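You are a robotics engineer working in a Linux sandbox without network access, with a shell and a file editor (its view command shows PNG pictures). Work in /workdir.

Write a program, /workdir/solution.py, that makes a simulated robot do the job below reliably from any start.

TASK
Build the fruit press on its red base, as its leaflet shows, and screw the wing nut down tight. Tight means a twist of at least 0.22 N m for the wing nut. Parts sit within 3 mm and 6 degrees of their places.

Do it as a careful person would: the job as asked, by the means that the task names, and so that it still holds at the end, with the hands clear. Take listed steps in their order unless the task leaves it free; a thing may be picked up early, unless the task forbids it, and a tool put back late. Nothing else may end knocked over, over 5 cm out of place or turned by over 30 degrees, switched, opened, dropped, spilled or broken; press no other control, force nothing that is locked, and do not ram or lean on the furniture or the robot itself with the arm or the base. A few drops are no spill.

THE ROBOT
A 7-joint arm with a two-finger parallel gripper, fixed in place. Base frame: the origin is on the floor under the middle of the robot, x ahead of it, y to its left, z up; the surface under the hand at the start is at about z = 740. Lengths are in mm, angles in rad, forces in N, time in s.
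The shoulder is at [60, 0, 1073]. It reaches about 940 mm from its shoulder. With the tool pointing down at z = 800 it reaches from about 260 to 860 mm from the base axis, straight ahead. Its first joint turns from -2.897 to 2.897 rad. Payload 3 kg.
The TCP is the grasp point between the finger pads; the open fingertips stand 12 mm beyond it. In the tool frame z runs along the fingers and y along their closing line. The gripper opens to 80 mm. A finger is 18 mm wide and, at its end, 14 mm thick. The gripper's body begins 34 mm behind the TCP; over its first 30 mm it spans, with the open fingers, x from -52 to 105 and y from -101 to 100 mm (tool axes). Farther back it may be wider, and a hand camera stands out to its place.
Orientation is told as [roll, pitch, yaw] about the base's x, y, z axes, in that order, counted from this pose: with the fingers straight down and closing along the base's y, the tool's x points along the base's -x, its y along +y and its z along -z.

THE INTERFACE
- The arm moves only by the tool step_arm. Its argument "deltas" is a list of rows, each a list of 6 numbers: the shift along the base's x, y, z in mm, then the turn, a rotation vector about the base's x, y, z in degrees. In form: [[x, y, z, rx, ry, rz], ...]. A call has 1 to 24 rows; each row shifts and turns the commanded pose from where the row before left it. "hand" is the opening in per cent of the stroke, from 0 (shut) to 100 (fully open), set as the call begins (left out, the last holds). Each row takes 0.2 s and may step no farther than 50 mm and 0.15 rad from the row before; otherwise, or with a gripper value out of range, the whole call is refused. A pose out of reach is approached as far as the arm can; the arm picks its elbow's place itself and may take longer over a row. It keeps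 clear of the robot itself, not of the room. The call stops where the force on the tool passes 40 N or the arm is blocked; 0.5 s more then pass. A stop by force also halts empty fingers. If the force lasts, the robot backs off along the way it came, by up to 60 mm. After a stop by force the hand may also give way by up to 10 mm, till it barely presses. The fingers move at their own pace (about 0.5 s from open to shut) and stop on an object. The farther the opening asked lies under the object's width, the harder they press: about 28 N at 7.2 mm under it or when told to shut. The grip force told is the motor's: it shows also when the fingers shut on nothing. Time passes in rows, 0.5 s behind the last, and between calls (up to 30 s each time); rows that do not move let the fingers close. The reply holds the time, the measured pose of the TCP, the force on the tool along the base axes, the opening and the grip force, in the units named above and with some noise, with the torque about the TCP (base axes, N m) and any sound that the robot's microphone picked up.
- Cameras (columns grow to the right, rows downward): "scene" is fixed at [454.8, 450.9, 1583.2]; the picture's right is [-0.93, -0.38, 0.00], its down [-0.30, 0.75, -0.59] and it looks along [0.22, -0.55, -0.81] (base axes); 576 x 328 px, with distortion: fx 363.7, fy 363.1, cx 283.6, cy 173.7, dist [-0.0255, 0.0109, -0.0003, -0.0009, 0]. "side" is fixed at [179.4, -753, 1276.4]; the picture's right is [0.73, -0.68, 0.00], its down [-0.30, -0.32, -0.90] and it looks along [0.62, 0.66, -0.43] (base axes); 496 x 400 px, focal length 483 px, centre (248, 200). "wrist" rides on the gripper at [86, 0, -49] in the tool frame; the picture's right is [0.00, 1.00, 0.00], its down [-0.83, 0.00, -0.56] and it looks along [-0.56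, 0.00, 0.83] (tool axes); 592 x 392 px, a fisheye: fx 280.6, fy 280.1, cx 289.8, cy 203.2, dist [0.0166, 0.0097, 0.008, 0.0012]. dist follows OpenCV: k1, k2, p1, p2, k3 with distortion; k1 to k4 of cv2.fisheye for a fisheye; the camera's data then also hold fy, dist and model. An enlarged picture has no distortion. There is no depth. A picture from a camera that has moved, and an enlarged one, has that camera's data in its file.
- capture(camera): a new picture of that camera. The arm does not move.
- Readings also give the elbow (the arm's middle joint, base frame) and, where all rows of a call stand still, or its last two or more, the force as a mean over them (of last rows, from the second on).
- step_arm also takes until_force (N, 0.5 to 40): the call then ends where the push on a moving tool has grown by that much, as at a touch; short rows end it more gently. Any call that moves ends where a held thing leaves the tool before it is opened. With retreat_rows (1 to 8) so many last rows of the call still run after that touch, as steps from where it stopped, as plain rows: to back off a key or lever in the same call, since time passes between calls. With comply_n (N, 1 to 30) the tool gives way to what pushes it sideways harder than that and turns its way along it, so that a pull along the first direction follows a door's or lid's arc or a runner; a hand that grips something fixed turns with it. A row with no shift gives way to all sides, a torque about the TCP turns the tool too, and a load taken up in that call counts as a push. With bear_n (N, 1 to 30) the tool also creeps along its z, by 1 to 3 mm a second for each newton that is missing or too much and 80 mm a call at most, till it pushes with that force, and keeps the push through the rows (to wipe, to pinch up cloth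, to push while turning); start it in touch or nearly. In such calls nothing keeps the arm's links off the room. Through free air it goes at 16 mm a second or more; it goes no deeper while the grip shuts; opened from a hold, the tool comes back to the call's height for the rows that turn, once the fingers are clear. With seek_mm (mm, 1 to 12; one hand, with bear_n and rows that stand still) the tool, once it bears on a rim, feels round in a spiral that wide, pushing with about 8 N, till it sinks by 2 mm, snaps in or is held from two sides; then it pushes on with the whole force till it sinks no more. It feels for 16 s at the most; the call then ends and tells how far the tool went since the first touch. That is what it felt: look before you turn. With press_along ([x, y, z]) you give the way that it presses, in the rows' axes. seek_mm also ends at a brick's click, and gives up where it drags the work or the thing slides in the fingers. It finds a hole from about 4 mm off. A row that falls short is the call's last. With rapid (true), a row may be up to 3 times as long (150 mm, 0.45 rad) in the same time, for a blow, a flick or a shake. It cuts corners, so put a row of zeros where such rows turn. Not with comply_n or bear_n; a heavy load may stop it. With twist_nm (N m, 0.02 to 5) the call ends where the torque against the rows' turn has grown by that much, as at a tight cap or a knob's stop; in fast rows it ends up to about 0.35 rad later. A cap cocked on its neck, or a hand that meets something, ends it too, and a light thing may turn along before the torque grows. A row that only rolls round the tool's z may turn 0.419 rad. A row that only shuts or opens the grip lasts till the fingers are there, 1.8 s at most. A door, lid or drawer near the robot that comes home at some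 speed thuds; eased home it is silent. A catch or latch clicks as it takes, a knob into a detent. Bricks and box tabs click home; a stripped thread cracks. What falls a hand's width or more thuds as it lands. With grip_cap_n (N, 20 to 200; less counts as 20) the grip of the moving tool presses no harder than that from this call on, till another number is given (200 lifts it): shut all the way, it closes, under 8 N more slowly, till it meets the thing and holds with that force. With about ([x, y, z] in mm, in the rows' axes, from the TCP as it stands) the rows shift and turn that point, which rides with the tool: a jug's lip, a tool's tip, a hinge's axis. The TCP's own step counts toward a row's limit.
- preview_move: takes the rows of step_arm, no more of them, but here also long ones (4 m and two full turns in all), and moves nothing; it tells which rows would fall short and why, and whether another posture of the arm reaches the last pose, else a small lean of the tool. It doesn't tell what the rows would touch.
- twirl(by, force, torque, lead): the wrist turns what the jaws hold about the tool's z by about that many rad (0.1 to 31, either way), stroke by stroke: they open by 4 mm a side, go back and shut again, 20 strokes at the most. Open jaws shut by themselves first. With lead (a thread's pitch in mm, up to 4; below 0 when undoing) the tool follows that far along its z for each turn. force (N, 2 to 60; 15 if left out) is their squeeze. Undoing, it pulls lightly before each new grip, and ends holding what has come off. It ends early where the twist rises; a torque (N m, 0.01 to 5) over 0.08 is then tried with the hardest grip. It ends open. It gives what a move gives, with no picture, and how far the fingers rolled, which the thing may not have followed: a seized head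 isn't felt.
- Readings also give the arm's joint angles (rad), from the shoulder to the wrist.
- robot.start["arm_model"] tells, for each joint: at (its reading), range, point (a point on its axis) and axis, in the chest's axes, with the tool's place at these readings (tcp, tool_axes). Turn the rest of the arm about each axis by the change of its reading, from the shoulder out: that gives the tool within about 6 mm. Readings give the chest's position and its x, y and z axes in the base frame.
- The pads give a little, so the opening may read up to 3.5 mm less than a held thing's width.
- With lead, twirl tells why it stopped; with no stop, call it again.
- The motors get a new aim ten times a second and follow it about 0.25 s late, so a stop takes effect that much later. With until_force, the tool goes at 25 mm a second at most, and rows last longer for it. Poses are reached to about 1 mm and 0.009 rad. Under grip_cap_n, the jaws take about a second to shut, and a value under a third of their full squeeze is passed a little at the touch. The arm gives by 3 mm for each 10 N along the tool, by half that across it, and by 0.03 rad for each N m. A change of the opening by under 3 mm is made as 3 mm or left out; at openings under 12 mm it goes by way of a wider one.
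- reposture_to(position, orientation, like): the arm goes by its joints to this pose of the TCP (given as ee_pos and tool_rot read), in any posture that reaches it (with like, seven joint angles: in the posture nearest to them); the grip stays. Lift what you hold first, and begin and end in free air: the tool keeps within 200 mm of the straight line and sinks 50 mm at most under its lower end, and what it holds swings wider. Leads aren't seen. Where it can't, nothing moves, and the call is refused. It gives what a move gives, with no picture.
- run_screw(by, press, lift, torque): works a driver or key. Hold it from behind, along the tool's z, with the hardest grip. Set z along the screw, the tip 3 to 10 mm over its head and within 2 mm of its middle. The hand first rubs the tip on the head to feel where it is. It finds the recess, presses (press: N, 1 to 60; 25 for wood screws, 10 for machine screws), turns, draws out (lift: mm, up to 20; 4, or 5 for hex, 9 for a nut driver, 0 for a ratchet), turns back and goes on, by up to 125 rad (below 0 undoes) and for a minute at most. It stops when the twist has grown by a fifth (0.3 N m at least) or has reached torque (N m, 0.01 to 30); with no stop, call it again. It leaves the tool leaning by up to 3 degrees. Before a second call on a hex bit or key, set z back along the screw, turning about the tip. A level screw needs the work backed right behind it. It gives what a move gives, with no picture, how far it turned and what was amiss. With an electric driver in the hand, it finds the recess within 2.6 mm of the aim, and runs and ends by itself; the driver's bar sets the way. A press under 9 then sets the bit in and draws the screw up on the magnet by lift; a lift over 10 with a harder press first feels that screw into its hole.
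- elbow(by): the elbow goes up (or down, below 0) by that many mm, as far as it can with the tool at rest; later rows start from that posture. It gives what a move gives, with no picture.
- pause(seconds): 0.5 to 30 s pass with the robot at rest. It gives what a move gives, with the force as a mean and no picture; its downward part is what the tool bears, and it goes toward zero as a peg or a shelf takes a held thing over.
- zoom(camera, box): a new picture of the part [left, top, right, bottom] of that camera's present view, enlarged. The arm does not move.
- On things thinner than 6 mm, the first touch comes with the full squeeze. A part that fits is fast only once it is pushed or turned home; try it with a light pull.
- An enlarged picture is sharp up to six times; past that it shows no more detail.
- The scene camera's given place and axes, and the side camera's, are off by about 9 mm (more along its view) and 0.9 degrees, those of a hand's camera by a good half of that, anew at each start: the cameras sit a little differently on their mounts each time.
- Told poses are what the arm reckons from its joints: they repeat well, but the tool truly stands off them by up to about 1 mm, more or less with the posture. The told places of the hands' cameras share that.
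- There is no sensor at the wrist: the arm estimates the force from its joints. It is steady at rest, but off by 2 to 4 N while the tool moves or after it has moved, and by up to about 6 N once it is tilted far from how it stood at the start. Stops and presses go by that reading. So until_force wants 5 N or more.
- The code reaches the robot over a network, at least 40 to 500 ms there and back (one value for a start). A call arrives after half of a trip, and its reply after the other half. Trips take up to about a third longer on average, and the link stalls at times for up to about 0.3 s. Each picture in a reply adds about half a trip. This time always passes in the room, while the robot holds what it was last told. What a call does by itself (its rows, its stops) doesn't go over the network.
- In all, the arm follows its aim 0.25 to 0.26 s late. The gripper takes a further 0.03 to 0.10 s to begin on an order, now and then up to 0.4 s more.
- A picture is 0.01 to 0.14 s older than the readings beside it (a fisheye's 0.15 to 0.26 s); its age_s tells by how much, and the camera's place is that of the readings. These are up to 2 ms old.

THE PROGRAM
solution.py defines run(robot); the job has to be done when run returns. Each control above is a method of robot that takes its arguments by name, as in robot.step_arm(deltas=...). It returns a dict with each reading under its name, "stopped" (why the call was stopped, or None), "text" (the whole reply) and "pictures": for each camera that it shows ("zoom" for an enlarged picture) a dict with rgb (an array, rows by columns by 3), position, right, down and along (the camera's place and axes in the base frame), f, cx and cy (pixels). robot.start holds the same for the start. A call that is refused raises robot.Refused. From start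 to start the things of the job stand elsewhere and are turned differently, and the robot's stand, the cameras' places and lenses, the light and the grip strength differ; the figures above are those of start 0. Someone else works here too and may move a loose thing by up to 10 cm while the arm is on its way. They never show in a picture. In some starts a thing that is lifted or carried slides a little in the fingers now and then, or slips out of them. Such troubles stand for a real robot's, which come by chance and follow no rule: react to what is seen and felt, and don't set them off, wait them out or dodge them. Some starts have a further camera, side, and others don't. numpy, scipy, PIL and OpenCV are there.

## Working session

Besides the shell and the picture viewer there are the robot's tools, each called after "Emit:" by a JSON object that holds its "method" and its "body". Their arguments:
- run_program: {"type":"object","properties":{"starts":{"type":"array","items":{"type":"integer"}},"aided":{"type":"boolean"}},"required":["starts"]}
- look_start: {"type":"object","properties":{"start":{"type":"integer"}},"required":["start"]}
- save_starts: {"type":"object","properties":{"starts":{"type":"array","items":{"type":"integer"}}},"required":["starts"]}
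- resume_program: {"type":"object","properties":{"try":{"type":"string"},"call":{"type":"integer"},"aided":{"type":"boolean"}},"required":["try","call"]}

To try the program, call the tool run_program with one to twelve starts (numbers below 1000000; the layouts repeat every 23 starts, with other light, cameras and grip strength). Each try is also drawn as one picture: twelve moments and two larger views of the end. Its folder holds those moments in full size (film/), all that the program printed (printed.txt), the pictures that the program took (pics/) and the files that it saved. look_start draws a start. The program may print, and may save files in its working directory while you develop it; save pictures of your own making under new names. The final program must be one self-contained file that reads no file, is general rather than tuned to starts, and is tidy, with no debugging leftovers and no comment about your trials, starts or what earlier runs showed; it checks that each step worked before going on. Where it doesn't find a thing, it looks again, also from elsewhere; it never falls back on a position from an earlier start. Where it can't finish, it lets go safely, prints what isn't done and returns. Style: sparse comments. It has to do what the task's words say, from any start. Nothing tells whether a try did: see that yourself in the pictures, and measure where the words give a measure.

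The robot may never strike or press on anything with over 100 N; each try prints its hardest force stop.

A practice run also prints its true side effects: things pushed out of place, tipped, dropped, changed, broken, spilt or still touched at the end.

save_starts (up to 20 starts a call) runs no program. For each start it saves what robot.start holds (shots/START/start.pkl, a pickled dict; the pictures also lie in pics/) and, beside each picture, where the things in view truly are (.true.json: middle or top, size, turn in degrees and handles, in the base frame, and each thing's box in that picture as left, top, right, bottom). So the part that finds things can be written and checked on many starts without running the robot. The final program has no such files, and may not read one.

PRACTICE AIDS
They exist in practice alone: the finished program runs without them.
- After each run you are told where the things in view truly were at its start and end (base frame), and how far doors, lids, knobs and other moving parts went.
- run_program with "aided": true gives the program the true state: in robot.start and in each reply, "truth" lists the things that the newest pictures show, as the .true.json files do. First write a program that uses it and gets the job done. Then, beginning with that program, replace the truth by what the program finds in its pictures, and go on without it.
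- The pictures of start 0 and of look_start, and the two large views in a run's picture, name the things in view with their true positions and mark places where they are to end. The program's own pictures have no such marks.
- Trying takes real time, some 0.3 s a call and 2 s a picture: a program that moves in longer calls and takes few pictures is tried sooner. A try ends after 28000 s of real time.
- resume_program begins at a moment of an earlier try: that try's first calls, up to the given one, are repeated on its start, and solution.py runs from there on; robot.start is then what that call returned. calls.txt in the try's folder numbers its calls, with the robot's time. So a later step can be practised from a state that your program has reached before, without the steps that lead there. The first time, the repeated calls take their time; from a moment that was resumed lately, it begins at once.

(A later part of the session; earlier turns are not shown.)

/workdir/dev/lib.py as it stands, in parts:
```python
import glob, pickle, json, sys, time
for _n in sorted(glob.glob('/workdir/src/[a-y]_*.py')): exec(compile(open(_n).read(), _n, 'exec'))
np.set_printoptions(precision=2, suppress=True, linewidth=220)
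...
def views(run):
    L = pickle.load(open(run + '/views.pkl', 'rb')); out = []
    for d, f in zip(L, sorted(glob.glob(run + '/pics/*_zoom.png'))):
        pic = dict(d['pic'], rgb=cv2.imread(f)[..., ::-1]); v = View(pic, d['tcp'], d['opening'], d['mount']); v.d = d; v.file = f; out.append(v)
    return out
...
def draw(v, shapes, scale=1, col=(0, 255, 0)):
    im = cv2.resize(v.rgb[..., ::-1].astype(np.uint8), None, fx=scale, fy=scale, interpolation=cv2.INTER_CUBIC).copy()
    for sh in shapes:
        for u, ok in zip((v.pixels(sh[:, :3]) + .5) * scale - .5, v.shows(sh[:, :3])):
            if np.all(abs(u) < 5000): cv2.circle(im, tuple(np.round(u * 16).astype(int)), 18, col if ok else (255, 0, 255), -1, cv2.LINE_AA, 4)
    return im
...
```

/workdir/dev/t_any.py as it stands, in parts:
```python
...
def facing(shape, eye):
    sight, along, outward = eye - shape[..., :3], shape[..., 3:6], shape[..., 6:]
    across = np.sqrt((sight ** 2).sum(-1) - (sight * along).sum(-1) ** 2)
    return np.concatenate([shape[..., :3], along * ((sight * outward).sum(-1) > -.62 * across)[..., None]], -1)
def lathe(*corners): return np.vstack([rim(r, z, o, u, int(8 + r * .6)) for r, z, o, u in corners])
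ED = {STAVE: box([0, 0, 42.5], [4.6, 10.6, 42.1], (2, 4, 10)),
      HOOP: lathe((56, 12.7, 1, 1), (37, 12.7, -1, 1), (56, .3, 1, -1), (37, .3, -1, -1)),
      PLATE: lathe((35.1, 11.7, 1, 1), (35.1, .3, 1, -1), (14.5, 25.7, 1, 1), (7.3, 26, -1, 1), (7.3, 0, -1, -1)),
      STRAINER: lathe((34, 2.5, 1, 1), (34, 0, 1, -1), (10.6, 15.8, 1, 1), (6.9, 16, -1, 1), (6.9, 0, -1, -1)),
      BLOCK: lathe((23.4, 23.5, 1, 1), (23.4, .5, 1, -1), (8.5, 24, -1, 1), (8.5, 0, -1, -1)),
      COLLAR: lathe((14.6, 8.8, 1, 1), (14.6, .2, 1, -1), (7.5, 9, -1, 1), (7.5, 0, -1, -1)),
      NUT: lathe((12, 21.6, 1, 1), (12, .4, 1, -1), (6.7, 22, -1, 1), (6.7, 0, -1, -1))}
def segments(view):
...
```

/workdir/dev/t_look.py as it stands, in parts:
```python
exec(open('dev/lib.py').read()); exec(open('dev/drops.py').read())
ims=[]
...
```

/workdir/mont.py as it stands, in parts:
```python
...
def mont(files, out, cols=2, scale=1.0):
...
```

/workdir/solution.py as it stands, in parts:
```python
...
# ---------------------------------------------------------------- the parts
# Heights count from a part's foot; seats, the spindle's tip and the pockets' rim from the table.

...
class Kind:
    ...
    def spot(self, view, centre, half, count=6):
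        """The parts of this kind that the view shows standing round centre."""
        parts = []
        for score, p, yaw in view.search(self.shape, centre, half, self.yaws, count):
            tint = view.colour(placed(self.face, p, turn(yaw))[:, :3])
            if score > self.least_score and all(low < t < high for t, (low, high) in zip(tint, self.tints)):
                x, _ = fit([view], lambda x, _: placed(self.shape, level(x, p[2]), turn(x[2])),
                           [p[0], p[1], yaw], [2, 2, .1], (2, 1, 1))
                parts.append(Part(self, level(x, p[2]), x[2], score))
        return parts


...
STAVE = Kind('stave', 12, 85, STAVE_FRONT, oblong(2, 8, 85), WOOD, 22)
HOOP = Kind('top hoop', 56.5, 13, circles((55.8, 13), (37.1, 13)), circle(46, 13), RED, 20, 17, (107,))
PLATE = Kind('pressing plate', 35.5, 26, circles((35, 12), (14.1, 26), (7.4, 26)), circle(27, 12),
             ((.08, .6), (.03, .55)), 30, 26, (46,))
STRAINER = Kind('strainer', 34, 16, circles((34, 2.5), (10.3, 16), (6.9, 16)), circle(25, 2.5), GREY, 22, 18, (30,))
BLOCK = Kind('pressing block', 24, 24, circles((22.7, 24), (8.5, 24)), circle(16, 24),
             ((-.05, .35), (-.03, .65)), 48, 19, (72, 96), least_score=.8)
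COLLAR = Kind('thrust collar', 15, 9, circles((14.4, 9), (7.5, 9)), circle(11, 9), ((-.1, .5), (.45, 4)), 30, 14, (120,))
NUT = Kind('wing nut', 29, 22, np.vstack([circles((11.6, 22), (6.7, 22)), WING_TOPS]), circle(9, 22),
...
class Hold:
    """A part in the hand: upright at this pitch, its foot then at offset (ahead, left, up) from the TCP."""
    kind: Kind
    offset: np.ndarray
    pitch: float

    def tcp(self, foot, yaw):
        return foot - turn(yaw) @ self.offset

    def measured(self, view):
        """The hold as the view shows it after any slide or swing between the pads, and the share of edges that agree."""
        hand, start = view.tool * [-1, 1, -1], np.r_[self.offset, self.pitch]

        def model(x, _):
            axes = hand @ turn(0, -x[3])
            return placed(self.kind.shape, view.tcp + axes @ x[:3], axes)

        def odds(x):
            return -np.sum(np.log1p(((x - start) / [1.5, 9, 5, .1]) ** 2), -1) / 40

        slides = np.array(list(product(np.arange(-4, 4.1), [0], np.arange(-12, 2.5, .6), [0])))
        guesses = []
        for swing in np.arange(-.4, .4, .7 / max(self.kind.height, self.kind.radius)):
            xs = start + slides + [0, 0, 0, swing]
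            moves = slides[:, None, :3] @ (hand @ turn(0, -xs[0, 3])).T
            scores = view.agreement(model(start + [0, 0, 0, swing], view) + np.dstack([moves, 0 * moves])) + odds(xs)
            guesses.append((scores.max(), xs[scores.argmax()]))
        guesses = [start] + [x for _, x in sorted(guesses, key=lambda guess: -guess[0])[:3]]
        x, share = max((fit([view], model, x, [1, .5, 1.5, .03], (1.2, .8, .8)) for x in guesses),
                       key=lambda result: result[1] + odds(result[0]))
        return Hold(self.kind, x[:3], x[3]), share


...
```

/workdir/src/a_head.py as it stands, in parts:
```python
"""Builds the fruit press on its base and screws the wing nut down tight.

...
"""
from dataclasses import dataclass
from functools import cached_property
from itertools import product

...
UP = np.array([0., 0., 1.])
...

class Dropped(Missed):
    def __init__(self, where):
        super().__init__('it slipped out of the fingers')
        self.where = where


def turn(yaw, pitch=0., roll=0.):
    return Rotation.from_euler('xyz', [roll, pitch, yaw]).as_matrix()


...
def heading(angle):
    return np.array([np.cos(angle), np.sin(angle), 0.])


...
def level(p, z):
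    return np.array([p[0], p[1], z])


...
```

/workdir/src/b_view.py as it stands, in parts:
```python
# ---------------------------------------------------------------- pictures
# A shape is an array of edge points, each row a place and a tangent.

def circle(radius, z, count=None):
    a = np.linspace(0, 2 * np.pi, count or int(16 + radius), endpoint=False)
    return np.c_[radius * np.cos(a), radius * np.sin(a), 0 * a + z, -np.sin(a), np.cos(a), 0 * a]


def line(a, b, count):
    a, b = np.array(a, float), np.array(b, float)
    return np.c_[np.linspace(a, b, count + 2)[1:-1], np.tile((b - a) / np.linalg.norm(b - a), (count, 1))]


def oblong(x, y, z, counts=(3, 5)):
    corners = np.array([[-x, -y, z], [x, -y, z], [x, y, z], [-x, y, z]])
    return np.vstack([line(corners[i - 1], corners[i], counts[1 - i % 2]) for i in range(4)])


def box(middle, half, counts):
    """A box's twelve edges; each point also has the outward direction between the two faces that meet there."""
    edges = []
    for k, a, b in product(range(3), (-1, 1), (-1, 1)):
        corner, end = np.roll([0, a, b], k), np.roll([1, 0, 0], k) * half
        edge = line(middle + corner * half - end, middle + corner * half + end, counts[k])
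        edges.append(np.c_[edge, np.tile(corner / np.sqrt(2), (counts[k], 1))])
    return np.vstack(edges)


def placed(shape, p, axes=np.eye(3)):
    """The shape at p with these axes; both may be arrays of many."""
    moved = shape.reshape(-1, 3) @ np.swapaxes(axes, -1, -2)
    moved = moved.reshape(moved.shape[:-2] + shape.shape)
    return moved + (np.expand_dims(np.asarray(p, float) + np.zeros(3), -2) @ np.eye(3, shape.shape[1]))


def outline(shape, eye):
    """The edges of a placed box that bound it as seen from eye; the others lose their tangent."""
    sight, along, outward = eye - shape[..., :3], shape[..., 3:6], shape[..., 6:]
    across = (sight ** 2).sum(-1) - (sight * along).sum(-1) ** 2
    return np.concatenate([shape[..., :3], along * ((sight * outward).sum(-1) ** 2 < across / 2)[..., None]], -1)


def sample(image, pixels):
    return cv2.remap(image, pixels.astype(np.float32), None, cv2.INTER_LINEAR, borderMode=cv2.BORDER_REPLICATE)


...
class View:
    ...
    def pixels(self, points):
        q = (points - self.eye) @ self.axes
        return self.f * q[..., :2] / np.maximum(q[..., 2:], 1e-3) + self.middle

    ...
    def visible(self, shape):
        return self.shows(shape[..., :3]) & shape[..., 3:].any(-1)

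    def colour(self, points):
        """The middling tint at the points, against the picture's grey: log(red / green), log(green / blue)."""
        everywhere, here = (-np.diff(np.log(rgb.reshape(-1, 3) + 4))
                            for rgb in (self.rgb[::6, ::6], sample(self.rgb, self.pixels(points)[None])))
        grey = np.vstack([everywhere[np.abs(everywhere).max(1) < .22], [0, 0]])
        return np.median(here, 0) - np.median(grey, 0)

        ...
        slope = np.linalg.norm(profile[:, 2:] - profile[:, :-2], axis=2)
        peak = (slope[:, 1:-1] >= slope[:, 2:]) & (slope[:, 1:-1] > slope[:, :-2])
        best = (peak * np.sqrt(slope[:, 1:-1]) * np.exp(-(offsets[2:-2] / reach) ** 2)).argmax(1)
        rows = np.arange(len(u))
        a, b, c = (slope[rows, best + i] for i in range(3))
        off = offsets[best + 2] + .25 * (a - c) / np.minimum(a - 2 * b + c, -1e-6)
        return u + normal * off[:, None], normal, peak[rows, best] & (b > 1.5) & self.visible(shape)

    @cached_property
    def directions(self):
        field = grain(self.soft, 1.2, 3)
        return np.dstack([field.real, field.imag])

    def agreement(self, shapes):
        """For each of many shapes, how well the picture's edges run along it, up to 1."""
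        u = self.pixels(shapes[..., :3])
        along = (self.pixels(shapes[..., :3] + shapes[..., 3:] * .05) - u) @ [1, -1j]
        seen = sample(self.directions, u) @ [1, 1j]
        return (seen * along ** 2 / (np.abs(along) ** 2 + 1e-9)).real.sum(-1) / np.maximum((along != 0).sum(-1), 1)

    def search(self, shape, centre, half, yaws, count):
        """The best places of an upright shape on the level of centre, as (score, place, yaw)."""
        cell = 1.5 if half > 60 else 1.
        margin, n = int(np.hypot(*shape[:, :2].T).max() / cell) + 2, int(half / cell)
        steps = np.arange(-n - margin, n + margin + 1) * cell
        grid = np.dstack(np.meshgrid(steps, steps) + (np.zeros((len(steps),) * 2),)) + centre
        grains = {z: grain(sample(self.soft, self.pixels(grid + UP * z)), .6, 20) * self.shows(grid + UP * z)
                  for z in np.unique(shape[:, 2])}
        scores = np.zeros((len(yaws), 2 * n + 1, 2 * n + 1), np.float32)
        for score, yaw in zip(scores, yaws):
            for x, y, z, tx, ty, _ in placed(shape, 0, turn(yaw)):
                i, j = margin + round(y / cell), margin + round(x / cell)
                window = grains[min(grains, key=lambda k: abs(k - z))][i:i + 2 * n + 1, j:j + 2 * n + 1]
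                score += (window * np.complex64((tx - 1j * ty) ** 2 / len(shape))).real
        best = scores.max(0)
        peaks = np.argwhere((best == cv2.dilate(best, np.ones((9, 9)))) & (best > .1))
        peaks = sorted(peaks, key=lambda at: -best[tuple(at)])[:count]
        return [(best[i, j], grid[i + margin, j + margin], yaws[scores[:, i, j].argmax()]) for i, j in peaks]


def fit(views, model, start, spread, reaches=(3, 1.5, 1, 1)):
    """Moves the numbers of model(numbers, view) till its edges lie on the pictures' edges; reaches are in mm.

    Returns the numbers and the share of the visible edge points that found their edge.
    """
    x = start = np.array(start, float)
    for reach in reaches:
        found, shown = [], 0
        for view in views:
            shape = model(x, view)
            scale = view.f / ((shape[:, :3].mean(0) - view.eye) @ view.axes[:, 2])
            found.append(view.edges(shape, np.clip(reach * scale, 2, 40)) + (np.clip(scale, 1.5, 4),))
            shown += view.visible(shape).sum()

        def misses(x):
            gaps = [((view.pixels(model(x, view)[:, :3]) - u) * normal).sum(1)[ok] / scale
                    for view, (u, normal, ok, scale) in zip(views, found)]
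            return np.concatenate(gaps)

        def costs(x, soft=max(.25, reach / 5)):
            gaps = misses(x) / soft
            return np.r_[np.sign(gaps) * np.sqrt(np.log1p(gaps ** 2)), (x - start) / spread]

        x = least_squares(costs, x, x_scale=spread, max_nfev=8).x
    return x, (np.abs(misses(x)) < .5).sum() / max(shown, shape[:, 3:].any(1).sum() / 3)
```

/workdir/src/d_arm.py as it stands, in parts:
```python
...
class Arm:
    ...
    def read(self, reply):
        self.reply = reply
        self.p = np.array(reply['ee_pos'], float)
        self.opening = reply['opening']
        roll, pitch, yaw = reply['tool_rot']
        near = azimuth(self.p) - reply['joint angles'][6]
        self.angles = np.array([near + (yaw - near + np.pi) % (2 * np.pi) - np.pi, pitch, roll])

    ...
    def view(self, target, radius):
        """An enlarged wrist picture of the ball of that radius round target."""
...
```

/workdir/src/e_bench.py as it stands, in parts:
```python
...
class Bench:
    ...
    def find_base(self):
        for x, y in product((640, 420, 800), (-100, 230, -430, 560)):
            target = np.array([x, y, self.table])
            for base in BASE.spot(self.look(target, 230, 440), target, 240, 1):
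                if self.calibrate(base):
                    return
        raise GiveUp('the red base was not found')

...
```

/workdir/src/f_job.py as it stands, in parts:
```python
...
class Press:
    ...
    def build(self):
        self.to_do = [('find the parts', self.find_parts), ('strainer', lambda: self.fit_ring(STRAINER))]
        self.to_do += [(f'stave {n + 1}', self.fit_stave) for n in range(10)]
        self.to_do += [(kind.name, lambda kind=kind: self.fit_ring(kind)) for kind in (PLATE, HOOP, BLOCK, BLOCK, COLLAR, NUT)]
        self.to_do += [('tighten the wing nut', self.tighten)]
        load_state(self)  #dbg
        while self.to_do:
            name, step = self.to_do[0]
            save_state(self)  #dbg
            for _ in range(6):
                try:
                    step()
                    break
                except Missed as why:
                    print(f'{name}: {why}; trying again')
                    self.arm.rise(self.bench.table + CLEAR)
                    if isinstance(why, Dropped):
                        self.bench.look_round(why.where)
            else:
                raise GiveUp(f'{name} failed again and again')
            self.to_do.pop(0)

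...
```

View /workdir/pics/a.png

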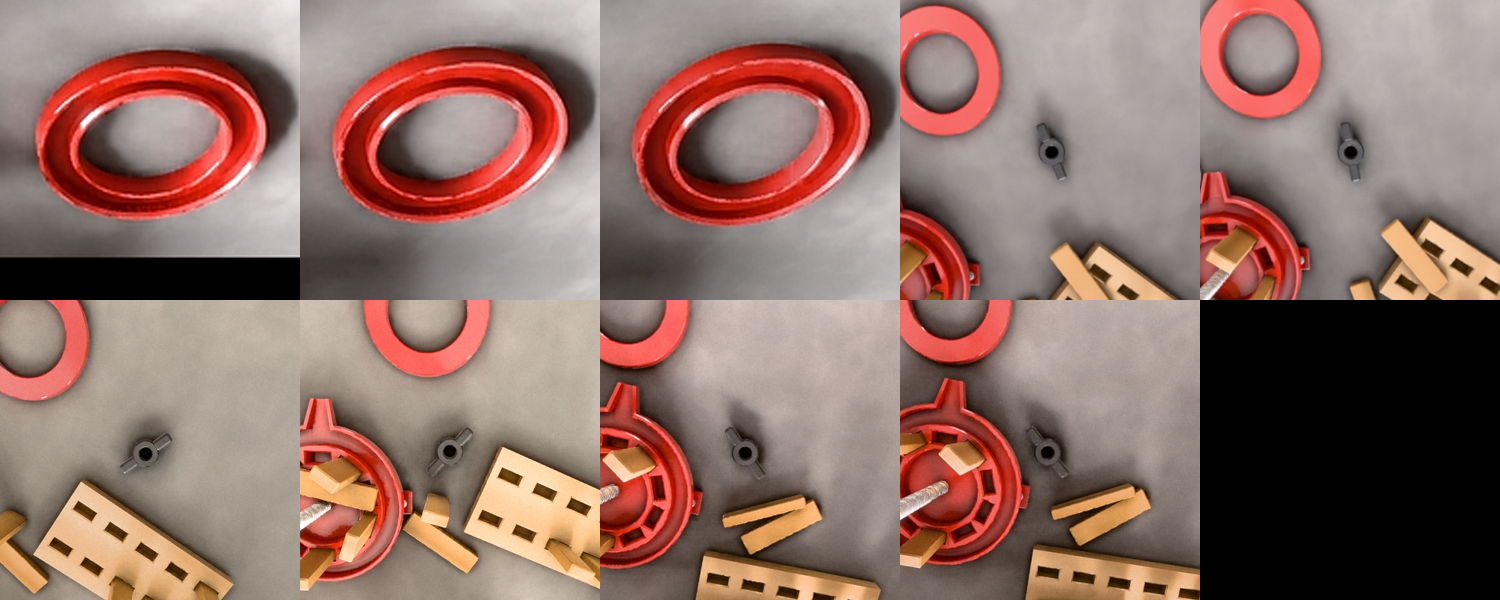

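```bash
cd /workdir; cp -r src src_v1; python3 - <<'EOF'
import re
s=open('src/a_head.py').read()
s=s.replace("from itertools import product","from itertools import permutations, product").replace("from dataclasses import dataclass","from dataclasses import dataclass, replace")
s=s[:s.index("class Dropped")]+s[s.index("def turn("):]
open('src/a_head.py','w').write(s)

s=open('src/b_view.py').read()
s=s.replace('''# A shape is an array of edge points, each row a place and a tangent.
''','''# A shape is an array of edge points, each row a place and a tangent. A solid's edges also
# have the outward direction between the two faces that meet there.
''')
s=s.replace('''def box(middle, half, counts):
    """A box's twelve edges; each point also has the outward direction between the two faces that meet there."""
''','''def lathe(*corners):
    """The edges of a round solid; a corner is (radius, z, 1 if it faces out else -1, 1 if it faces up else -1)."""
    edges = [(circle(radius, z), out / radius, up) for radius, z, out, up in corners]
    return np.vstack([np.c_[edge, (edge[:, :3] * [out, out, 0] + UP * up) / np.sqrt(2)] for edge, out, up in edges])


def box(middle, half, counts):
''')
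a=s.index("def outline("); b=s.index("def sample(")
s=s[:a]+'''def facing(edges, eye, most=1.):
    """The shape that a solid shows to eye: hidden edges lose their tangent. With most=.71 only its outline stays."""
    sight, along, outward = eye - edges[..., :3], edges[..., 3:6], edges[..., 6:]
    toward = (sight * outward).sum(-1) / np.sqrt((sight ** 2).sum(-1) - (sight * along).sum(-1) ** 2 + 1e-6)
    return np.concatenate([edges[..., :3], along * ((-.69 < toward) & (toward <= most))[..., None]], -1)


'''+s[b:]
s=s.replace("def sample(image, pixels):\n    return cv2.remap(image, pixels.astype(np.float32), None, cv2.INTER_LINEAR, borderMode=cv2.BORDER_REPLICATE)",
"def sample(image, pixels, border=cv2.BORDER_REPLICATE):\n    return cv2.remap(image, pixels.astype(np.float32), None, cv2.INTER_LINEAR, borderMode=border)")
s=s.replace("seen = sample(self.directions, u) @ [1, 1j]","seen = sample(self.directions, u, cv2.BORDER_CONSTANT) @ [1, 1j]")
s=s.replace('''    def search(self, shape''','''    @cached_property
    def strokes(self):
        """The picture's straight pieces of edge, each as the two lines of sight to its ends."""
        found = [cv2.createLineSegmentDetector().detect(self.soft[..., c].astype(np.uint8))[0] for c in (0, 2)]
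        ends = np.vstack([np.zeros((0, 2, 2))] + [lines.reshape(-1, 2, 2) for lines in found if lines is not None])
        ends = ends[np.linalg.norm(ends[:, 0] - ends[:, 1], axis=1) > 9]
        return np.dstack([(ends - self.middle) / self.f, np.ones((len(ends), 2))]) @ self.axes.T

    def search(self, shape''')
s=s.replace('''def fit(views''','''def in_batches(work, *arrays):
    return np.concatenate([np.zeros(0)] + [work(*(array[i:i + 2000] for array in arrays)) for i in range(0, len(arrays[0]), 2000)])


def ridges(views, low, high):
    """The straight pieces of edge between two corners of space on which the views agree: middle, direction, length."""
    best = {}
    for a, b in permutations(views, 2):
        planes = np.cross(b.strokes[:, 0], b.strokes[:, 1])
        depths = (planes @ (b.eye - a.eye))[:, None, None] / (np.einsum('ikx,jx->jik', a.strokes, planes) + 1e-12)
        ends = a.eye + depths[..., None] * a.strokes
        inside = ((ends > low) & (ends < high)).all((2, 3))
        start, way = ends[inside][:, 0], np.diff(ends[inside], axis=1)[:, 0]
        lengths = np.linalg.norm(way, axis=1)
        along = way / lengths[:, None]
        shapes = np.stack([np.c_[start + way * k / 6, along] for k in range(1, 6)], 1)
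        scores = in_batches(lambda some: np.sort([view.agreement(some) for view in views], 0)[1:].mean(0), shapes)
        for stroke, score, *ridge in zip(np.nonzero(inside)[1], scores, start + way / 2, along, lengths):
            if score > best.get((a, stroke), [.6])[0]:
                best[a, stroke] = score, ridge
    return [ridge for _, ridge in best.values()]


def fit(views''')
open('src/b_view.py','w').write(s)
EOF
cat > src/c_parts.py <<'EOF'
# ---------------------------------------------------------------- the parts
# Heights count from a part's foot; seats, the spindle's tip and the pockets' rim from the table.

@dataclass(eq=False)
class Kind:
    """shape is what shows from above when it stands; face, the points whose colour must lie within tints."""
    name: str
    radius: float
    height: float
    shape: np.ndarray
    face: np.ndarray
    tints: tuple
    edges: np.ndarray = None
    width: float = 0.
    grip_heights: tuple = ()
    seats: tuple = ()
    two_way: bool = False
    yaws: tuple = (0.,)
    least_score: float = .65

    def spot(self, view, centre, half, count=6):
        """The parts of this kind that the view shows standing round centre."""
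        parts = []
        for score, p, yaw in view.search(self.shape, centre, half, self.yaws, count):
            if score > self.least_score and Part(self, p, yaw).has_colour(view):
                x, _ = fit([view], lambda x, _: placed(self.shape, level(x, p[2]), turn(x[2])),
                           [p[0], p[1], yaw], [2, 2, .1], (2, 1, 1))
                parts.append(Part(self, level(x, p[2]), x[2], score))
        return parts

    def scores(self, views, middles, axes, every=2):
        def score(middles, axes):
            edges = placed(self.edges[::every], middles - axes[..., 2] * self.height / 2, axes)
            return np.mean([view.agreement(facing(edges, view.eye)) for view in views], 0)
        return in_batches(score, middles, axes)

    def anchors(self, length):
        """The places and tangents on the part where a straight piece of edge of that length may lie."""
        if self is STAVE:
            return [(np.array([4.6, 10.6, z]), UP) for z in (1 + length / 2, 84 - length / 2) if 22 < length < 95]
        rims = [edge for edge in self.edges if edge[1] == 0 and edge[0] > max(10, length / 1.1)]
        return [(edge[:3] - [length ** 2 / 12 / edge[0], 0, 0], edge[3:6]) for edge in rims]

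    def find(self, views, low, high, others):
        """The likeliest parts of this kind in any pose between two corners of space, but for the known others."""
        spins = Rotation.from_rotvec(np.outer(np.arange(0, 2 * np.pi, .18), [1, 0, 0])).as_matrix()
        middles, axes = [np.zeros((0, 3))], [np.zeros((0, 3, 3))]
        for place, along, length in ridges(views, low, high):
            for (anchor, tangent), sense in product(self.anchors(length), (1, -1)):
                axes.append(frame(along * sense) @ spins @ frame(tangent).T)
                middles.append(place + axes[-1] @ (UP * self.height / 2 - anchor))
        middles, axes = np.vstack(middles), np.vstack(axes)
        free = middles[:, 2] > low[2] + 3
        for other in others:
            free &= np.linalg.norm(middles - other.middle, axis=1) > min(other.kind.radius, 18)
        middles, axes = middles[free], axes[free]
        scores = self.scores(views, middles, axes)
        best = np.argsort(-scores)[:300]
        middles, axes, scores = middles[best], axes[best], scores[best]
        noise = np.random.default_rng(0)
        for step in np.geomspace(1, .25, 70 if len(best) else 0):
            moved = middles + noise.normal(0, step, middles.shape)
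            turned = Rotation.from_rotvec(noise.normal(0, step / 17, middles.shape)).as_matrix() @ axes
            new = self.scores(views, moved, turned)
            better = new > scores
            middles[better], axes[better], scores[better] = moved[better], turned[better], new[better]
        parts = []
        for i in np.argsort(-scores):
            if all(np.linalg.norm(middles[i] - part.middle) > 4 for part in parts) and len(parts) < 10:
                parts.append(posed(self, middles[i], axes[i], scores[i]))
        return parts


@dataclass(eq=False)
class Part:
    """Its foot is at p; it is tipped by tilt toward yaw and turned by spin about its own axis."""
    kind: Kind
    p: np.ndarray
    yaw: float = 0.
    score: float = 0.
    tilt: float = 0.
    spin: float = 0.

    @property
    def axes(self):
        return turn(self.yaw, self.tilt) @ turn(self.spin)

    @property
    def middle(self):
        return self.p + self.axes[:, 2] * self.kind.height / 2

    @property
    def edges(self):
        return placed(self.kind.edges, self.p, self.axes)

    def flipped(self):
        return replace(self, p=2 * self.middle - self.p, yaw=self.yaw + np.pi, tilt=np.pi - self.tilt, spin=-self.spin)

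    def has_colour(self, view):
        tint = view.colour(placed(self.kind.face, self.p, self.axes)[:, :3])
        return all(low < t < high for t, (low, high) in zip(tint, self.kind.tints))

    def refined(self, views):
        """The pose that fits the views best; its score grows with the edges that they bear out."""
        kind, start = self.kind, self.axes

        def pose(x):
            axes = Rotation.from_rotvec(x[3:]).as_matrix() @ start
            return x[:3] - axes[:, 2] * kind.height / 2, axes

        x, share = fit(views, lambda x, view: facing(placed(kind.edges, *pose(x)), view.eye),
                       np.r_[self.middle, 0, 0, 0], [3, 3, 3, .1, .1, .1], (2, 1.5, 1))
        part = posed(kind, x[:3], pose(x)[1])
        shown = np.mean([view.visible(facing(part.edges, view.eye)).mean() for view in views])
        part.score = (kind.scores(views, x[None, :3], part.axes[None], 1)[0] + share) / 2 * (shown / .7) ** .2
        return part

    def posts(self):
        """Upright cylinders that cover the part: x, y, radius, top."""
        kind = self.kind
        if self.tilt:
            return [(x, y, 2 if kind is STAVE else 5, z + .5) for x, y, z in self.edges[:, :3]]
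        if kind is STAVE:
            spots = [(0, y, 5) for y in (-6, 0, 6)]
        elif kind is NUT:
            spots = [(0, 0, 12.5)] + [(x, 0, 5) for x in (-24, -16, 16, 24)]
        elif kind is HOOP:
            spots = [(*point[:2], 10) for point in circle(46.5, 0, 30)]
        elif kind is RACK:
            spots = [(*place[:2], 23) for place in RACK_PLACES] + [(*point[:2], 7) for point in oblong(39, 88, 0, (8, 19))]
            spots += [(x, y, 7) for x, y in product((-40, 40), (-89, 89))]
        else:
            spots = [(0, 0, kind.radius)]
        return [(*(self.p + turn(self.yaw) @ [x, y, 0])[:2], radius, self.p[2] + kind.height) for x, y, radius in spots]


def frame(along):
    across = np.cross(along, [.123, .456, .881])
    across /= np.linalg.norm(across)
    return np.array([along, across, np.cross(along, across)]).T


def posed(kind, middle, axes, score=0.):
    if kind.two_way and axes[2, 2] < 0:
        axes = axes * [1, -1, -1]
    yaw, tilt = np.arctan2(axes[1, 2], axes[0, 2]), np.arccos(np.clip(axes[2, 2], -1, 1))
    own = turn(yaw, tilt).T @ axes
    return Part(kind, middle - axes[:, 2] * kind.height / 2, yaw, score, tilt, np.arctan2(own[1, 0], own[0, 0]))


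def round_kind(name, radius, height, corners, face, tints, **more):
    edges = lathe(*corners)
    return Kind(name, radius, height, edges[edges[:, 8] > 0, :6], circle(*face), tints, edges, **more)


RED, GREY, WOOD = ((.35, 4), (-.3, .8)), ((-.15, .12), (-.2, .15)), ((0, .6), (.1, 1.6))
TIP, RIM, POCKET_RADIUS, POCKET_STEP = 162., 44.2, 46., np.pi / 5
RACK_FLOOR, POCKET_FLOOR, HOOP_WALL = 5.7, 29.5, 46.5
RACK_PLACES = [np.array([x, y, RACK_FLOOR]) for x in (-23, 23) for y in range(-76, 77, 38)]
POCKETS = np.vstack([placed(oblong(6.6, 12.6, RIM, (2, 4)), POCKET_RADIUS * heading(a), turn(a))
                     for a in np.arange(10) * POCKET_STEP])
SPOUT = np.vstack([line([77, 12 * s, 40], [100, 7.5 * s, 40], 8) for s in (-1, 1)])
WING_TOPS = np.vstack([line([13 * s, y, 21], [28 * s, y, 21], 5) for s, y in product((-1, 1), (-3.7, 3.7))]
                      + [line([28 * s, -4, 21], [28 * s, 4, 21], 2) for s in (-1, 1)])
WINGS = np.array([edge for s in (-1, 1) for edge in box([20.1 * s, 0, 15.3], [8.1, 4.35, 5.6], (5, 2, 3)) if abs(edge[0]) > 13])
HUB = lathe((11.6, 22, 1, 1), (6.7, 22, -1, 1), (11.8, .3, 1, -1))
STAVE_TOP = np.vstack([oblong(4, 10, 85, (2, 7))] + [line([-4, y, 50], [-4, y, 84], 8) for y in (-11, 11)])
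STAVE_FRONT = np.vstack([line([-4, y, 0], [-4, y, 70], 14) for y in (-11, 11)]
                        + [line([x, -9, z], [x, 9, z], n) for x, z, n in ((-5, 1, 14), (-5, 84, 5), (-4, 85, 8), (4, 85, 12))])

BASE = Kind('red base', 77, 45, np.vstack([POCKETS, circle(57, RIM), circle(36.9, RIM), circle(76, 40)]), circle(55, RIM), RED,
            yaws=np.arange(0, POCKET_STEP, .07), least_score=.55)
RACK = Kind('rack', 100, 20, np.vstack([placed(oblong(5, 10.5, 85, (1, 3)), p) for p in RACK_PLACES]
                                       + [oblong(46, 95, 20, (14, 20))]), oblong(40, 85, 20), WOOD,
            yaws=np.arange(0, np.pi, .05), least_score=.4)
STAVE = Kind('stave', 9, 85, STAVE_TOP, line([0, 0, 0], [0, 0, 85], 20), WOOD, box([0, 0, 42.5], [4.6, 10.6, 42.1], (3, 7, 17)),
             22, (74, 62, 50, 35, 20), (POCKET_FLOOR,) * 10, True)
HOOP = round_kind('top hoop', 56.5, 13, [(55.8, 13, 1, 1), (37.1, 13, -1, 1), (56.3, 0, 1, -1), (36.7, 0, -1, -1),
                                         (53, 0, -1, -1), (39.5, 0, 1, -1)],
                  (46, 13), RED, width=20, grip_heights=(17,), seats=(107,))
PLATE = round_kind('pressing plate', 35.5, 26, [(35, 12, 1, 1), (14.1, 26, 1, 1), (7.4, 26, -1, 1), (35.1, .3, 1, -1), (7.4, 0, -1, -1)],
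                   (27, 12), ((.08, .6), (.03, .55)), width=30, grip_heights=(26,), seats=(46,))
STRAINER = round_kind('strainer', 34, 16, [(34, 2.5, 1, 1), (10.3, 16, 1, 1), (6.9, 16, -1, 1), (34, 0, 1, -1), (6.9, 0, -1, -1)],
                      (25, 2.5), GREY, width=22, grip_heights=(18,), seats=(30,))
BLOCK = round_kind('pressing block', 24, 24, [(22.7, 24, 1, 1), (8.5, 24, -1, 1), (23.2, .3, 1, -1), (8.5, 0, -1, -1)],
                   (16, 24), ((-.05, .35), (-.03, .65)), width=48, grip_heights=(19,), seats=(72, 96), two_way=True, least_score=.8)
COLLAR = round_kind('thrust collar', 15, 9, [(14.4, 9, 1, 1), (7.5, 9, -1, 1), (14.6, .2, 1, -1), (7.5, 0, -1, -1)],
                    (11, 9), ((-.1, .5), (.45, 4)), width=30, grip_heights=(14,), seats=(120,), two_way=True)
NUT = Kind('wing nut', 29, 22, np.vstack([HUB[HUB[:, 8] > 0, :6], WING_TOPS]), circle(9, 22), ((-.3, .3), (-.3, .3)),
           np.vstack([HUB, WINGS]), 25, (17,), (129,), yaws=np.arange(0, np.pi, .13), least_score=.5)
RINGS = HOOP, PLATE, STRAINER, BLOCK, COLLAR, NUT
ORDER = [STRAINER] + [STAVE] * 10 + [PLATE, HOOP, BLOCK, BLOCK, COLLAR, NUT]


@dataclass
class Hold:
    """A part in the hand: upright at this pitch, its foot then at offset (ahead, left, up) from the TCP."""
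    kind: Kind
    offset: np.ndarray
    pitch: float
    spin: float = 0.

    def tcp(self, foot, yaw, tilt=0.):
        return foot - turn(yaw, tilt) @ self.offset

    def part(self, tcp, angles):
        tilt = angles[1] - self.pitch
        return Part(self.kind, tcp + turn(angles[0], tilt) @ self.offset, angles[0], 0., tilt, self.spin)

    def hang(self, pitch):
        """How far the part hangs under the TCP."""
        return -self.part(np.zeros(3), (0, pitch)).edges[:, 2].min()

    def measured(self, view):
        """The hold as the view shows it after any slide or swing between the pads, and the share of edges that agree."""
        kind, hand, start = self.kind, view.tool * [-1, 1, -1], np.r_[self.offset, self.pitch]
        upright_stave = kind is STAVE and abs(self.pitch) < .4 and not self.spin

        def model(x, _):
            axes = hand @ turn(0, -x[3])
            pose = view.tcp + axes @ x[:3], axes @ turn(self.spin)
            return placed(STAVE_FRONT, *pose) if upright_stave else facing(placed(kind.edges, *pose), view.eye)

        def odds(x):
            return -np.sum(np.log1p(((x - start) / [1.5, 9, 5, .1]) ** 2), -1) / 40

        slides = np.array(list(product(np.arange(-4, 4.1), [0], np.arange(-12, 2.5, .6), [0])))
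        guesses = []
        for swing in np.arange(-.4, .4, .7 / max(kind.height, kind.radius)):
            xs = start + slides + [0, 0, 0, swing]
            moves = slides[:, None, :3] @ (hand @ turn(0, -xs[0, 3])).T
            scores = view.agreement(model(start + [0, 0, 0, swing], view) + np.dstack([moves, 0 * moves])) + odds(xs)
            guesses.append((scores.max(), xs[scores.argmax()]))
        guesses = [start] + [x for _, x in sorted(guesses, key=lambda guess: -guess[0])[:3]]
        x, share = max((fit([view], model, x, [1, .5, 1.5, .03], (1.2, .8, .8)) for x in guesses),
                       key=lambda result: result[1] + odds(result[0]))
        return Hold(kind, np.array([x[0], self.offset[1], x[2]]), x[3], self.spin), share
EOF
grep -h "held" runs/023_start3/log.txt | tail -12; grep -n "grip thrust" runs/023_start3/log.txt
```

```text
[36 252] held stave [-0.35  0.22  0.78] -0.3 deg 0.94
[39 274] held stave [-0.69 -0.2   0.96] 0.3 deg 0.99
[42 299] held stave [-1.55 -0.15 -0.75] 0.6 deg 0.99
[45 327] held stave [ 1.21 -0.23  0.19] -1.0 deg 0.91
[48 353] held stave [-0.1   0.05  0.46] 0.1 deg 0.91
[51 378] held pressing plate [ 0.93 -0.27 -0.03] 0.8 deg 0.88
[54 406] held top hoop [-0.62 -0.52  0.55] 0.2 deg 0.77
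[57 432] held pressing block [ -1.82  -0.35 -12.18] -0.5 deg 0.67
[60 462] held pressing block [-0.35 -0.36  0.18] 0.2 deg 0.85
[63 489] held thrust collar [ 3.   0.  -0.8] -4.4 deg 0.82
[64 496] held thrust collar [-0.   -0.02  0.03] -0.0 deg 0.84
[65 522] held thrust collar [0.3  0.25 0.77] 5.2 deg 0.89
88:[61 474] grip thrust collar -5.4 53.89 [ 796.41 -415.14  756.15] [-0.51 -0.4   0.  ] 46
```

```bash
cd /workdir; python3 - <<'EOF'
s=open('src/c_parts.py').read()
s=s.replace('''        rims = [edge for edge in self.edges if edge[1] == 0 and edge[0] > max(10, length / 1.1)]
        return [(edge[:3] - [length ** 2 / 12 / edge[0], 0, 0], edge[3:6]) for edge in rims]''','''        rims = HUB[:14:2] if self is NUT else self.edges[self.edges[:, 1] == 0]
        return [(edge[:3], edge[3:6]) for edge in rims if np.hypot(*edge[:2]) > max(10, length / 1.1)]''')
s=s.replace("np.arange(-12, 2.5, .6)","np.arange(-18, 2.5, .6)")
open('src/c_parts.py','w').write(s)
s=open('dev/lib.py').read()
s=s.replace("glob.glob('/workdir/src/[a-y]_*.py')","glob.glob('/workdir/src/[a-%s]_*.py' % globals().get('UPTO', 'y'))")
open('dev/lib.py','w').write(s)
EOF
cat > dev/t_hold.py <<'EOF'
UPTO='d'
exec(open('dev/lib.py').read())
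import re
KN={k.name:k for k in RINGS}
ims=[]
for run in sorted(glob.glob('runs/02[0-3]_start*')):
    try: V=views(run)
    except Exception: continue
    last=None
    for l in open(run+'/log.txt'):
        m=re.match(r'\[(\d+) \d+\] held (.*?) \[(.*?)\] (\S+) deg (\S+)',l)
        if not m or m.group(2)=='stave': continue
        kind=KN[m.group(2)]; v=V[int(m.group(1))]; a=v.d['angles']
        rel=(v.d['target']-v.tcp)@turn(a[0]); y=round(rel[1]/46.5)*46.5
        h=Hold(kind,np.array([rel[0],y,rel[2]/.45]),a[1])
        t=time.time(); g,share=h.measured(v)
        print(run[5:],m.group(1),'%-15s p%.1f'%(kind.name,a[1]),'old',m.group(3),m.group(4),m.group(5),' new',g.offset-h.offset,'%.1f %.2f'%(57.3*(g.pitch-h.pitch),share), '%.1fs'%(time.time()-t))
        if run.endswith('023_start3'):
            sh=facing(g.part(v.tcp,a).edges,v.eye); ims.append(draw(v,[sh[sh[:,3:].any(1)]],.8))
mont(ims[:8],'pics/a.png',4,1)
EOF
python3 dev/t_hold.py
```

```text
021_start0 17 strainer        p0.0 old -0.17 -0.2   0.55 0.4 0.80  new [-0.05  0.    0.38] 0.1 0.77 0.3s
021_start0 53 pressing plate  p-0.1 old  2.57 -0.13 -0.56 1.0 0.89  new [1.17 0.   0.09] -0.7 0.80 0.3s
021_start0 56 top hoop        p0.0 old -0.92 -0.2  -1.63 -0.0 0.82  new [-1.21  0.   -2.61] -0.0 0.63 0.9s
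021_start0 59 pressing block  p0.0 old  0.21 -0.17 -0.01 0.1 0.95  new [-0.17  0.   -0.51] 0.1 0.80 0.2s
021_start0 62 pressing block  p0.0 old  0.66 -0.18  0.21 0.0 0.92  new [0.05 0.   0.23] -0.4 0.78 0.2s
021_start0 65 thrust collar   p-0.5 old  0.08 -0.16  0.09 0.2 1.00  new [-0.81  0.    0.64] 0.4 0.90 0.2s
021_start0 68 wing nut        p0.0 old -0.12  0.1   0.34 0.7 0.86  new [-2.57  0.    1.03] -0.8 0.79 0.3s
021_start1 17 strainer        p-0.0 old  0.07 -0.15  0.3  0.4 0.81  new [ 0.84  0.   -0.44] 0.8 0.71 0.3s
021_start1 50 pressing plate  p-0.0 old  1.08 -0.02 -0.75 0.7 0.88  new [ 0.93  0.   -0.23] 0.7 0.75 0.4s
021_start1 53 top hoop        p0.0 old -0.83 -0.59 -0.18 0.7 0.78  new [ 0.21  0.   -0.21] 0.3 0.55 0.9s
021_start1 56 pressing block  p-0.0 old  0.54 -0.1  -0.07 0.1 0.90  new [ 0.23  0.   -0.14] 0.2 0.77 0.2s
021_start1 59 pressing block  p0.0 old -0.1  -0.11 -0.   0.2 0.90  new [-0.49  0.    0.38] -0.0 0.77 0.2s
021_start1 62 thrust collar   p0.0 old  0.06 -0.13  0.01 -0.0 0.94  new [ 0.52  0.   -3.34] 0.7 0.82 0.2s
021_start1 65 wing nut        p-0.0 old -0.43 -0.03  0.21 0.1 0.70  new [-1.67  0.    1.03] -0.3 0.79 0.3s
021_start2 17 strainer        p0.0 old -0.18 -0.36  0.55 0.2 0.84  new [0.46 0.   0.42] 0.3 0.74 0.3s
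023_start10 19 strainer        p0.0 old -0.4  -0.28  0.43 0.4 0.74  new [-0.2   0.    0.27] 0.6 0.73 0.3s
023_start10 53 pressing plate  p-0.0 old  0.8  -0.25 -0.39 1.0 0.82  new [ 1.13  0.   -0.64] 1.3 0.79 0.4s
023_start10 56 top hoop        p-0.0 old  0.52 -0.02  0.05 0.3 0.80  new [0.33 0.   0.75] 0.5 0.65 0.9s
023_start10 59 pressing block  p0.0 old -0.21 -0.28  0.28 0.1 0.89  new [-0.69  0.    0.98] -0.3 0.85 0.2s
023_start11 17 strainer        p0.0 old 0.25 0.1  0.45 0.4 0.77  new [ 0.32  0.   -0.32] 0.6 0.73 0.3s
023_start11 50 pressing plate  p0.0 old  2.35  0.07 -0.54 0.8 0.83  new [1.15 0.   0.62] -0.2 0.77 0.4s
023_start11 53 top hoop        p0.0 old  0.62 -0.45  0.12 0.7 0.83  new [1.42 0.   0.82] -0.3 0.61 0.9s
023_start11 56 pressing block  p0.0 old 0.06 0.06 0.19 -0.1 0.89  new [-0.44  0.    0.45] -0.3 0.72 0.2s
023_start11 59 pressing block  p-0.0 old 0.46 0.06 0.14 -0.0 0.89  new [0.04 0.   0.57] -0.1 0.80 0.2s
023_start11 62 thrust collar   p0.0 old 0.05 0.11 0.08 -0.1 0.92  new [0.03 0.   1.16] -0.1 0.83 0.2s
023_start3 17 strainer        p-0.0 old -0.54 -0.35  0.58 0.3 0.86  new [0.55 0.   0.78] 0.5 0.69 0.4s
023_start3 51 pressing plate  p0.0 old  0.93 -0.27 -0.03 0.8 0.88  new [0.52 0.   0.34] 0.5 0.78 0.4s
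023_start3 54 top hoop        p-0.0 old -0.62 -0.52  0.55 0.2 0.77  new [-0.86  0.    1.24] 0.4 0.65 0.9s
023_start3 57 pressing block  p0.0 old  -1.82  -0.35 -12.18 -0.5 0.67  new [ -0.6    0.   -12.55] 0.2 0.56 0.2s
023_start3 60 pressing block  p0.0 old -0.35 -0.36  0.18 0.2 0.85  new [-0.32  0.    0.43] -0.0 0.68 0.2s
023_start3 63 thrust collar   p-0.4 old  3.   0.  -0.8 -4.4 0.82  new [-2.2   0.    0.14] 0.3 0.73 0.2s
023_start3 64 thrust collar   p-0.5 old -0.   -0.02  0.03 -0.0 0.84  new [-1.34  0.    0.02] 0.2 0.66 0.2s
023_start3 65 thrust collar   p-0.5 old 0.3  0.25 0.77 5.2 0.89  new [ 0.71  0.   -0.11] -0.0 0.70 0.2s
023_start4 20 strainer        p0.0 old  1.4   0.3  -0.92 1.1 0.82  new [ 0.95  0.   -0.43] 1.4 0.72 0.3s
023_start4 53 pressing plate  p0.0 old  0.9   0.22 -0.09 0.9 0.86  new [0.77 0.   0.44] 0.5 0.79 0.4s
023_start4 56 top hoop        p0.0 old 0.34 0.55 0.36 0.3 0.78  new [0.15 0.   0.4 ] 0.3 0.65 0.9s
023_start4 59 pressing block  p0.0 old  0.24  0.34 -0.4  0.2 0.95  new [-0.19  0.    0.17] -0.4 0.84 0.2s
023_start4 62 pressing block  p0.0 old  0.79  0.33 -0.63 0.2 0.97  new [ 0.36  0.   -0.24] -0.1 0.82 0.2s
023_start4 65 thrust collar   p0.0 old  0.3   0.31 -0.28 0.3 1.00  new [-0.    0.   -0.44] 0.1 0.88 0.2s
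023_start4 68 wing nut        p-0.0 old  1.25  0.29 -0.73 0.9 0.80  new [-1.01  0.    0.62] -0.3 0.78 0.3s
023_start5 18 strainer        p0.0 old -0.26 -0.32  0.59 0.3 0.81  new [0.01 0.   1.1 ] 0.3 0.74 0.3s
023_start5 51 pressing plate  p0.0 old  1.13 -0.25 -0.42 1.0 0.84  new [ 0.25  0.   -1.26] -0.0 0.76 0.4s
023_start5 54 top hoop        p0.0 old -0.17 -0.52  0.32 0.9 0.74  new [-0.06  0.   -0.24] 0.8 0.52 0.9s
023_start5 57 pressing block  p0.0 old  0.11 -0.34  0.18 0.1 0.81  new [-0.5   0.    0.58] -0.2 0.67 0.2s
023_start5 60 pressing block  p-0.2 old  0.19 -0.35  0.17 0.1 0.95  new [0.31 0.   0.38] 0.4 0.84 0.2s
023_start5 63 thrust collar   p0.0 old  0.05 -0.38  0.29 -0.1 1.00  new [0.14 0.   0.32] 0.0 0.86 0.2s
023_start5 66 wing nut        p0.0 old -0.45 -0.34 -2.71 0.4 0.81  new [ 0.66  0.   -4.26] 1.2 0.79 0.3s
023_start6 17 strainer        p-0.0 old -0.2   0.23 -0.46 -0.8 0.56  new [-0.2   0.    0.77] 2.6 0.52 0.3s
023_start6 51 pressing plate  p0.0 old  2.46  0.22 -0.23 0.7 0.89  new [2.29 0.   0.53] 0.4 0.78 0.3s
023_start6 54 top hoop        p0.0 old  0.33  0.12 -0.16 0.8 0.67  new [ 0.89  0.   -0.26] 0.5 0.58 0.9s
023_start6 57 pressing block  p-0.1 old -0.03  0.19  0.12 0.2 0.95  new [-0.27  0.    0.65] 0.0 0.78 0.2s
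023_start6 60 pressing block  p0.0 old -0.44  0.19  0.22 0.1 0.97  new [-0.72  0.    1.03] -0.1 0.79 0.2s
023_start6 63 thrust collar   p-0.1 old  0.15  0.17 -0.04 0.2 1.00  new [-0.3  0.   0.4] 0.2 0.86 0.2s
023_start6 66 wing nut        p-0.0 old -0.7   0.33  0.48 0.8 0.90  new [-2.6   0.    0.79] -0.5 0.79 0.2s
023_start7 17 strainer        p-0.0 old -0.57  0.05  0.72 0.5 0.81  new [ 0.98  0.   -1.18] 0.9 0.71 0.3s
023_start7 50 pressing plate  p-0.0 old  1.14  0.18 -0.05 0.8 0.90  new [-0.14  0.    1.04] 0.2 0.75 0.3s
023_start7 53 top hoop        p0.0 old  0.35 -0.31  0.06 0.1 0.77  new [-0.28  0.    0.67] 0.7 0.64 0.9s
023_start7 58 pressing block  p0.0 old 0.2  0.1  0.04 -0.0 0.92  new [ 0.01  0.   -0.1 ] -0.3 0.80 0.2s
023_start7 61 pressing block  p-0.0 old 0.13 0.11 0.18 0.1 0.92  new [0.02 0.   0.94] 0.1 0.80 0.2s
023_start7 64 thrust collar   p0.0 old  0.8   0.08 -0.23 0.0 1.00  new [0.89 0.   0.67] 0.0 0.92 0.2s
023_start7 67 wing nut        p-0.0 old -0.13  0.02  0.26 0.3 0.82  new [-2.02  0.    1.84] -0.4 0.82 0.3s
023_start8 17 strainer        p-0.0 old -0.43 -0.13  0.38 1.1 0.78  new [ 0.27  0.   -1.65] 1.4 0.69 0.3s
023_start9 17 strainer        p0.0 old  0.01  0.26 -0.12 2.2 0.72  new [ 0.6   0.   -0.53] 2.1 0.70 0.4s
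023_start9 50 pressing plate  p0.0 old  2.59  0.44 -0.46 0.8 0.89  new [ 2.26  0.   -0.04] 0.3 0.77 0.4s
023_start9 53 top hoop        p0.0 old 0.1  0.18 0.02 0.5 0.77  new [0.32 0.   0.09] 0.3 0.59 0.9s
023_start9 56 pressing block  p0.0 old  0.54  0.32 -0.11 0.0 0.89  new [ 0.39  0.   -0.25] 0.1 0.82 0.2s
023_start9 59 pressing block  p0.0 old  0.13  0.31 -0.17 0.1 0.89  new [-0.14  0.    0.44] -0.1 0.84 0.2s
```

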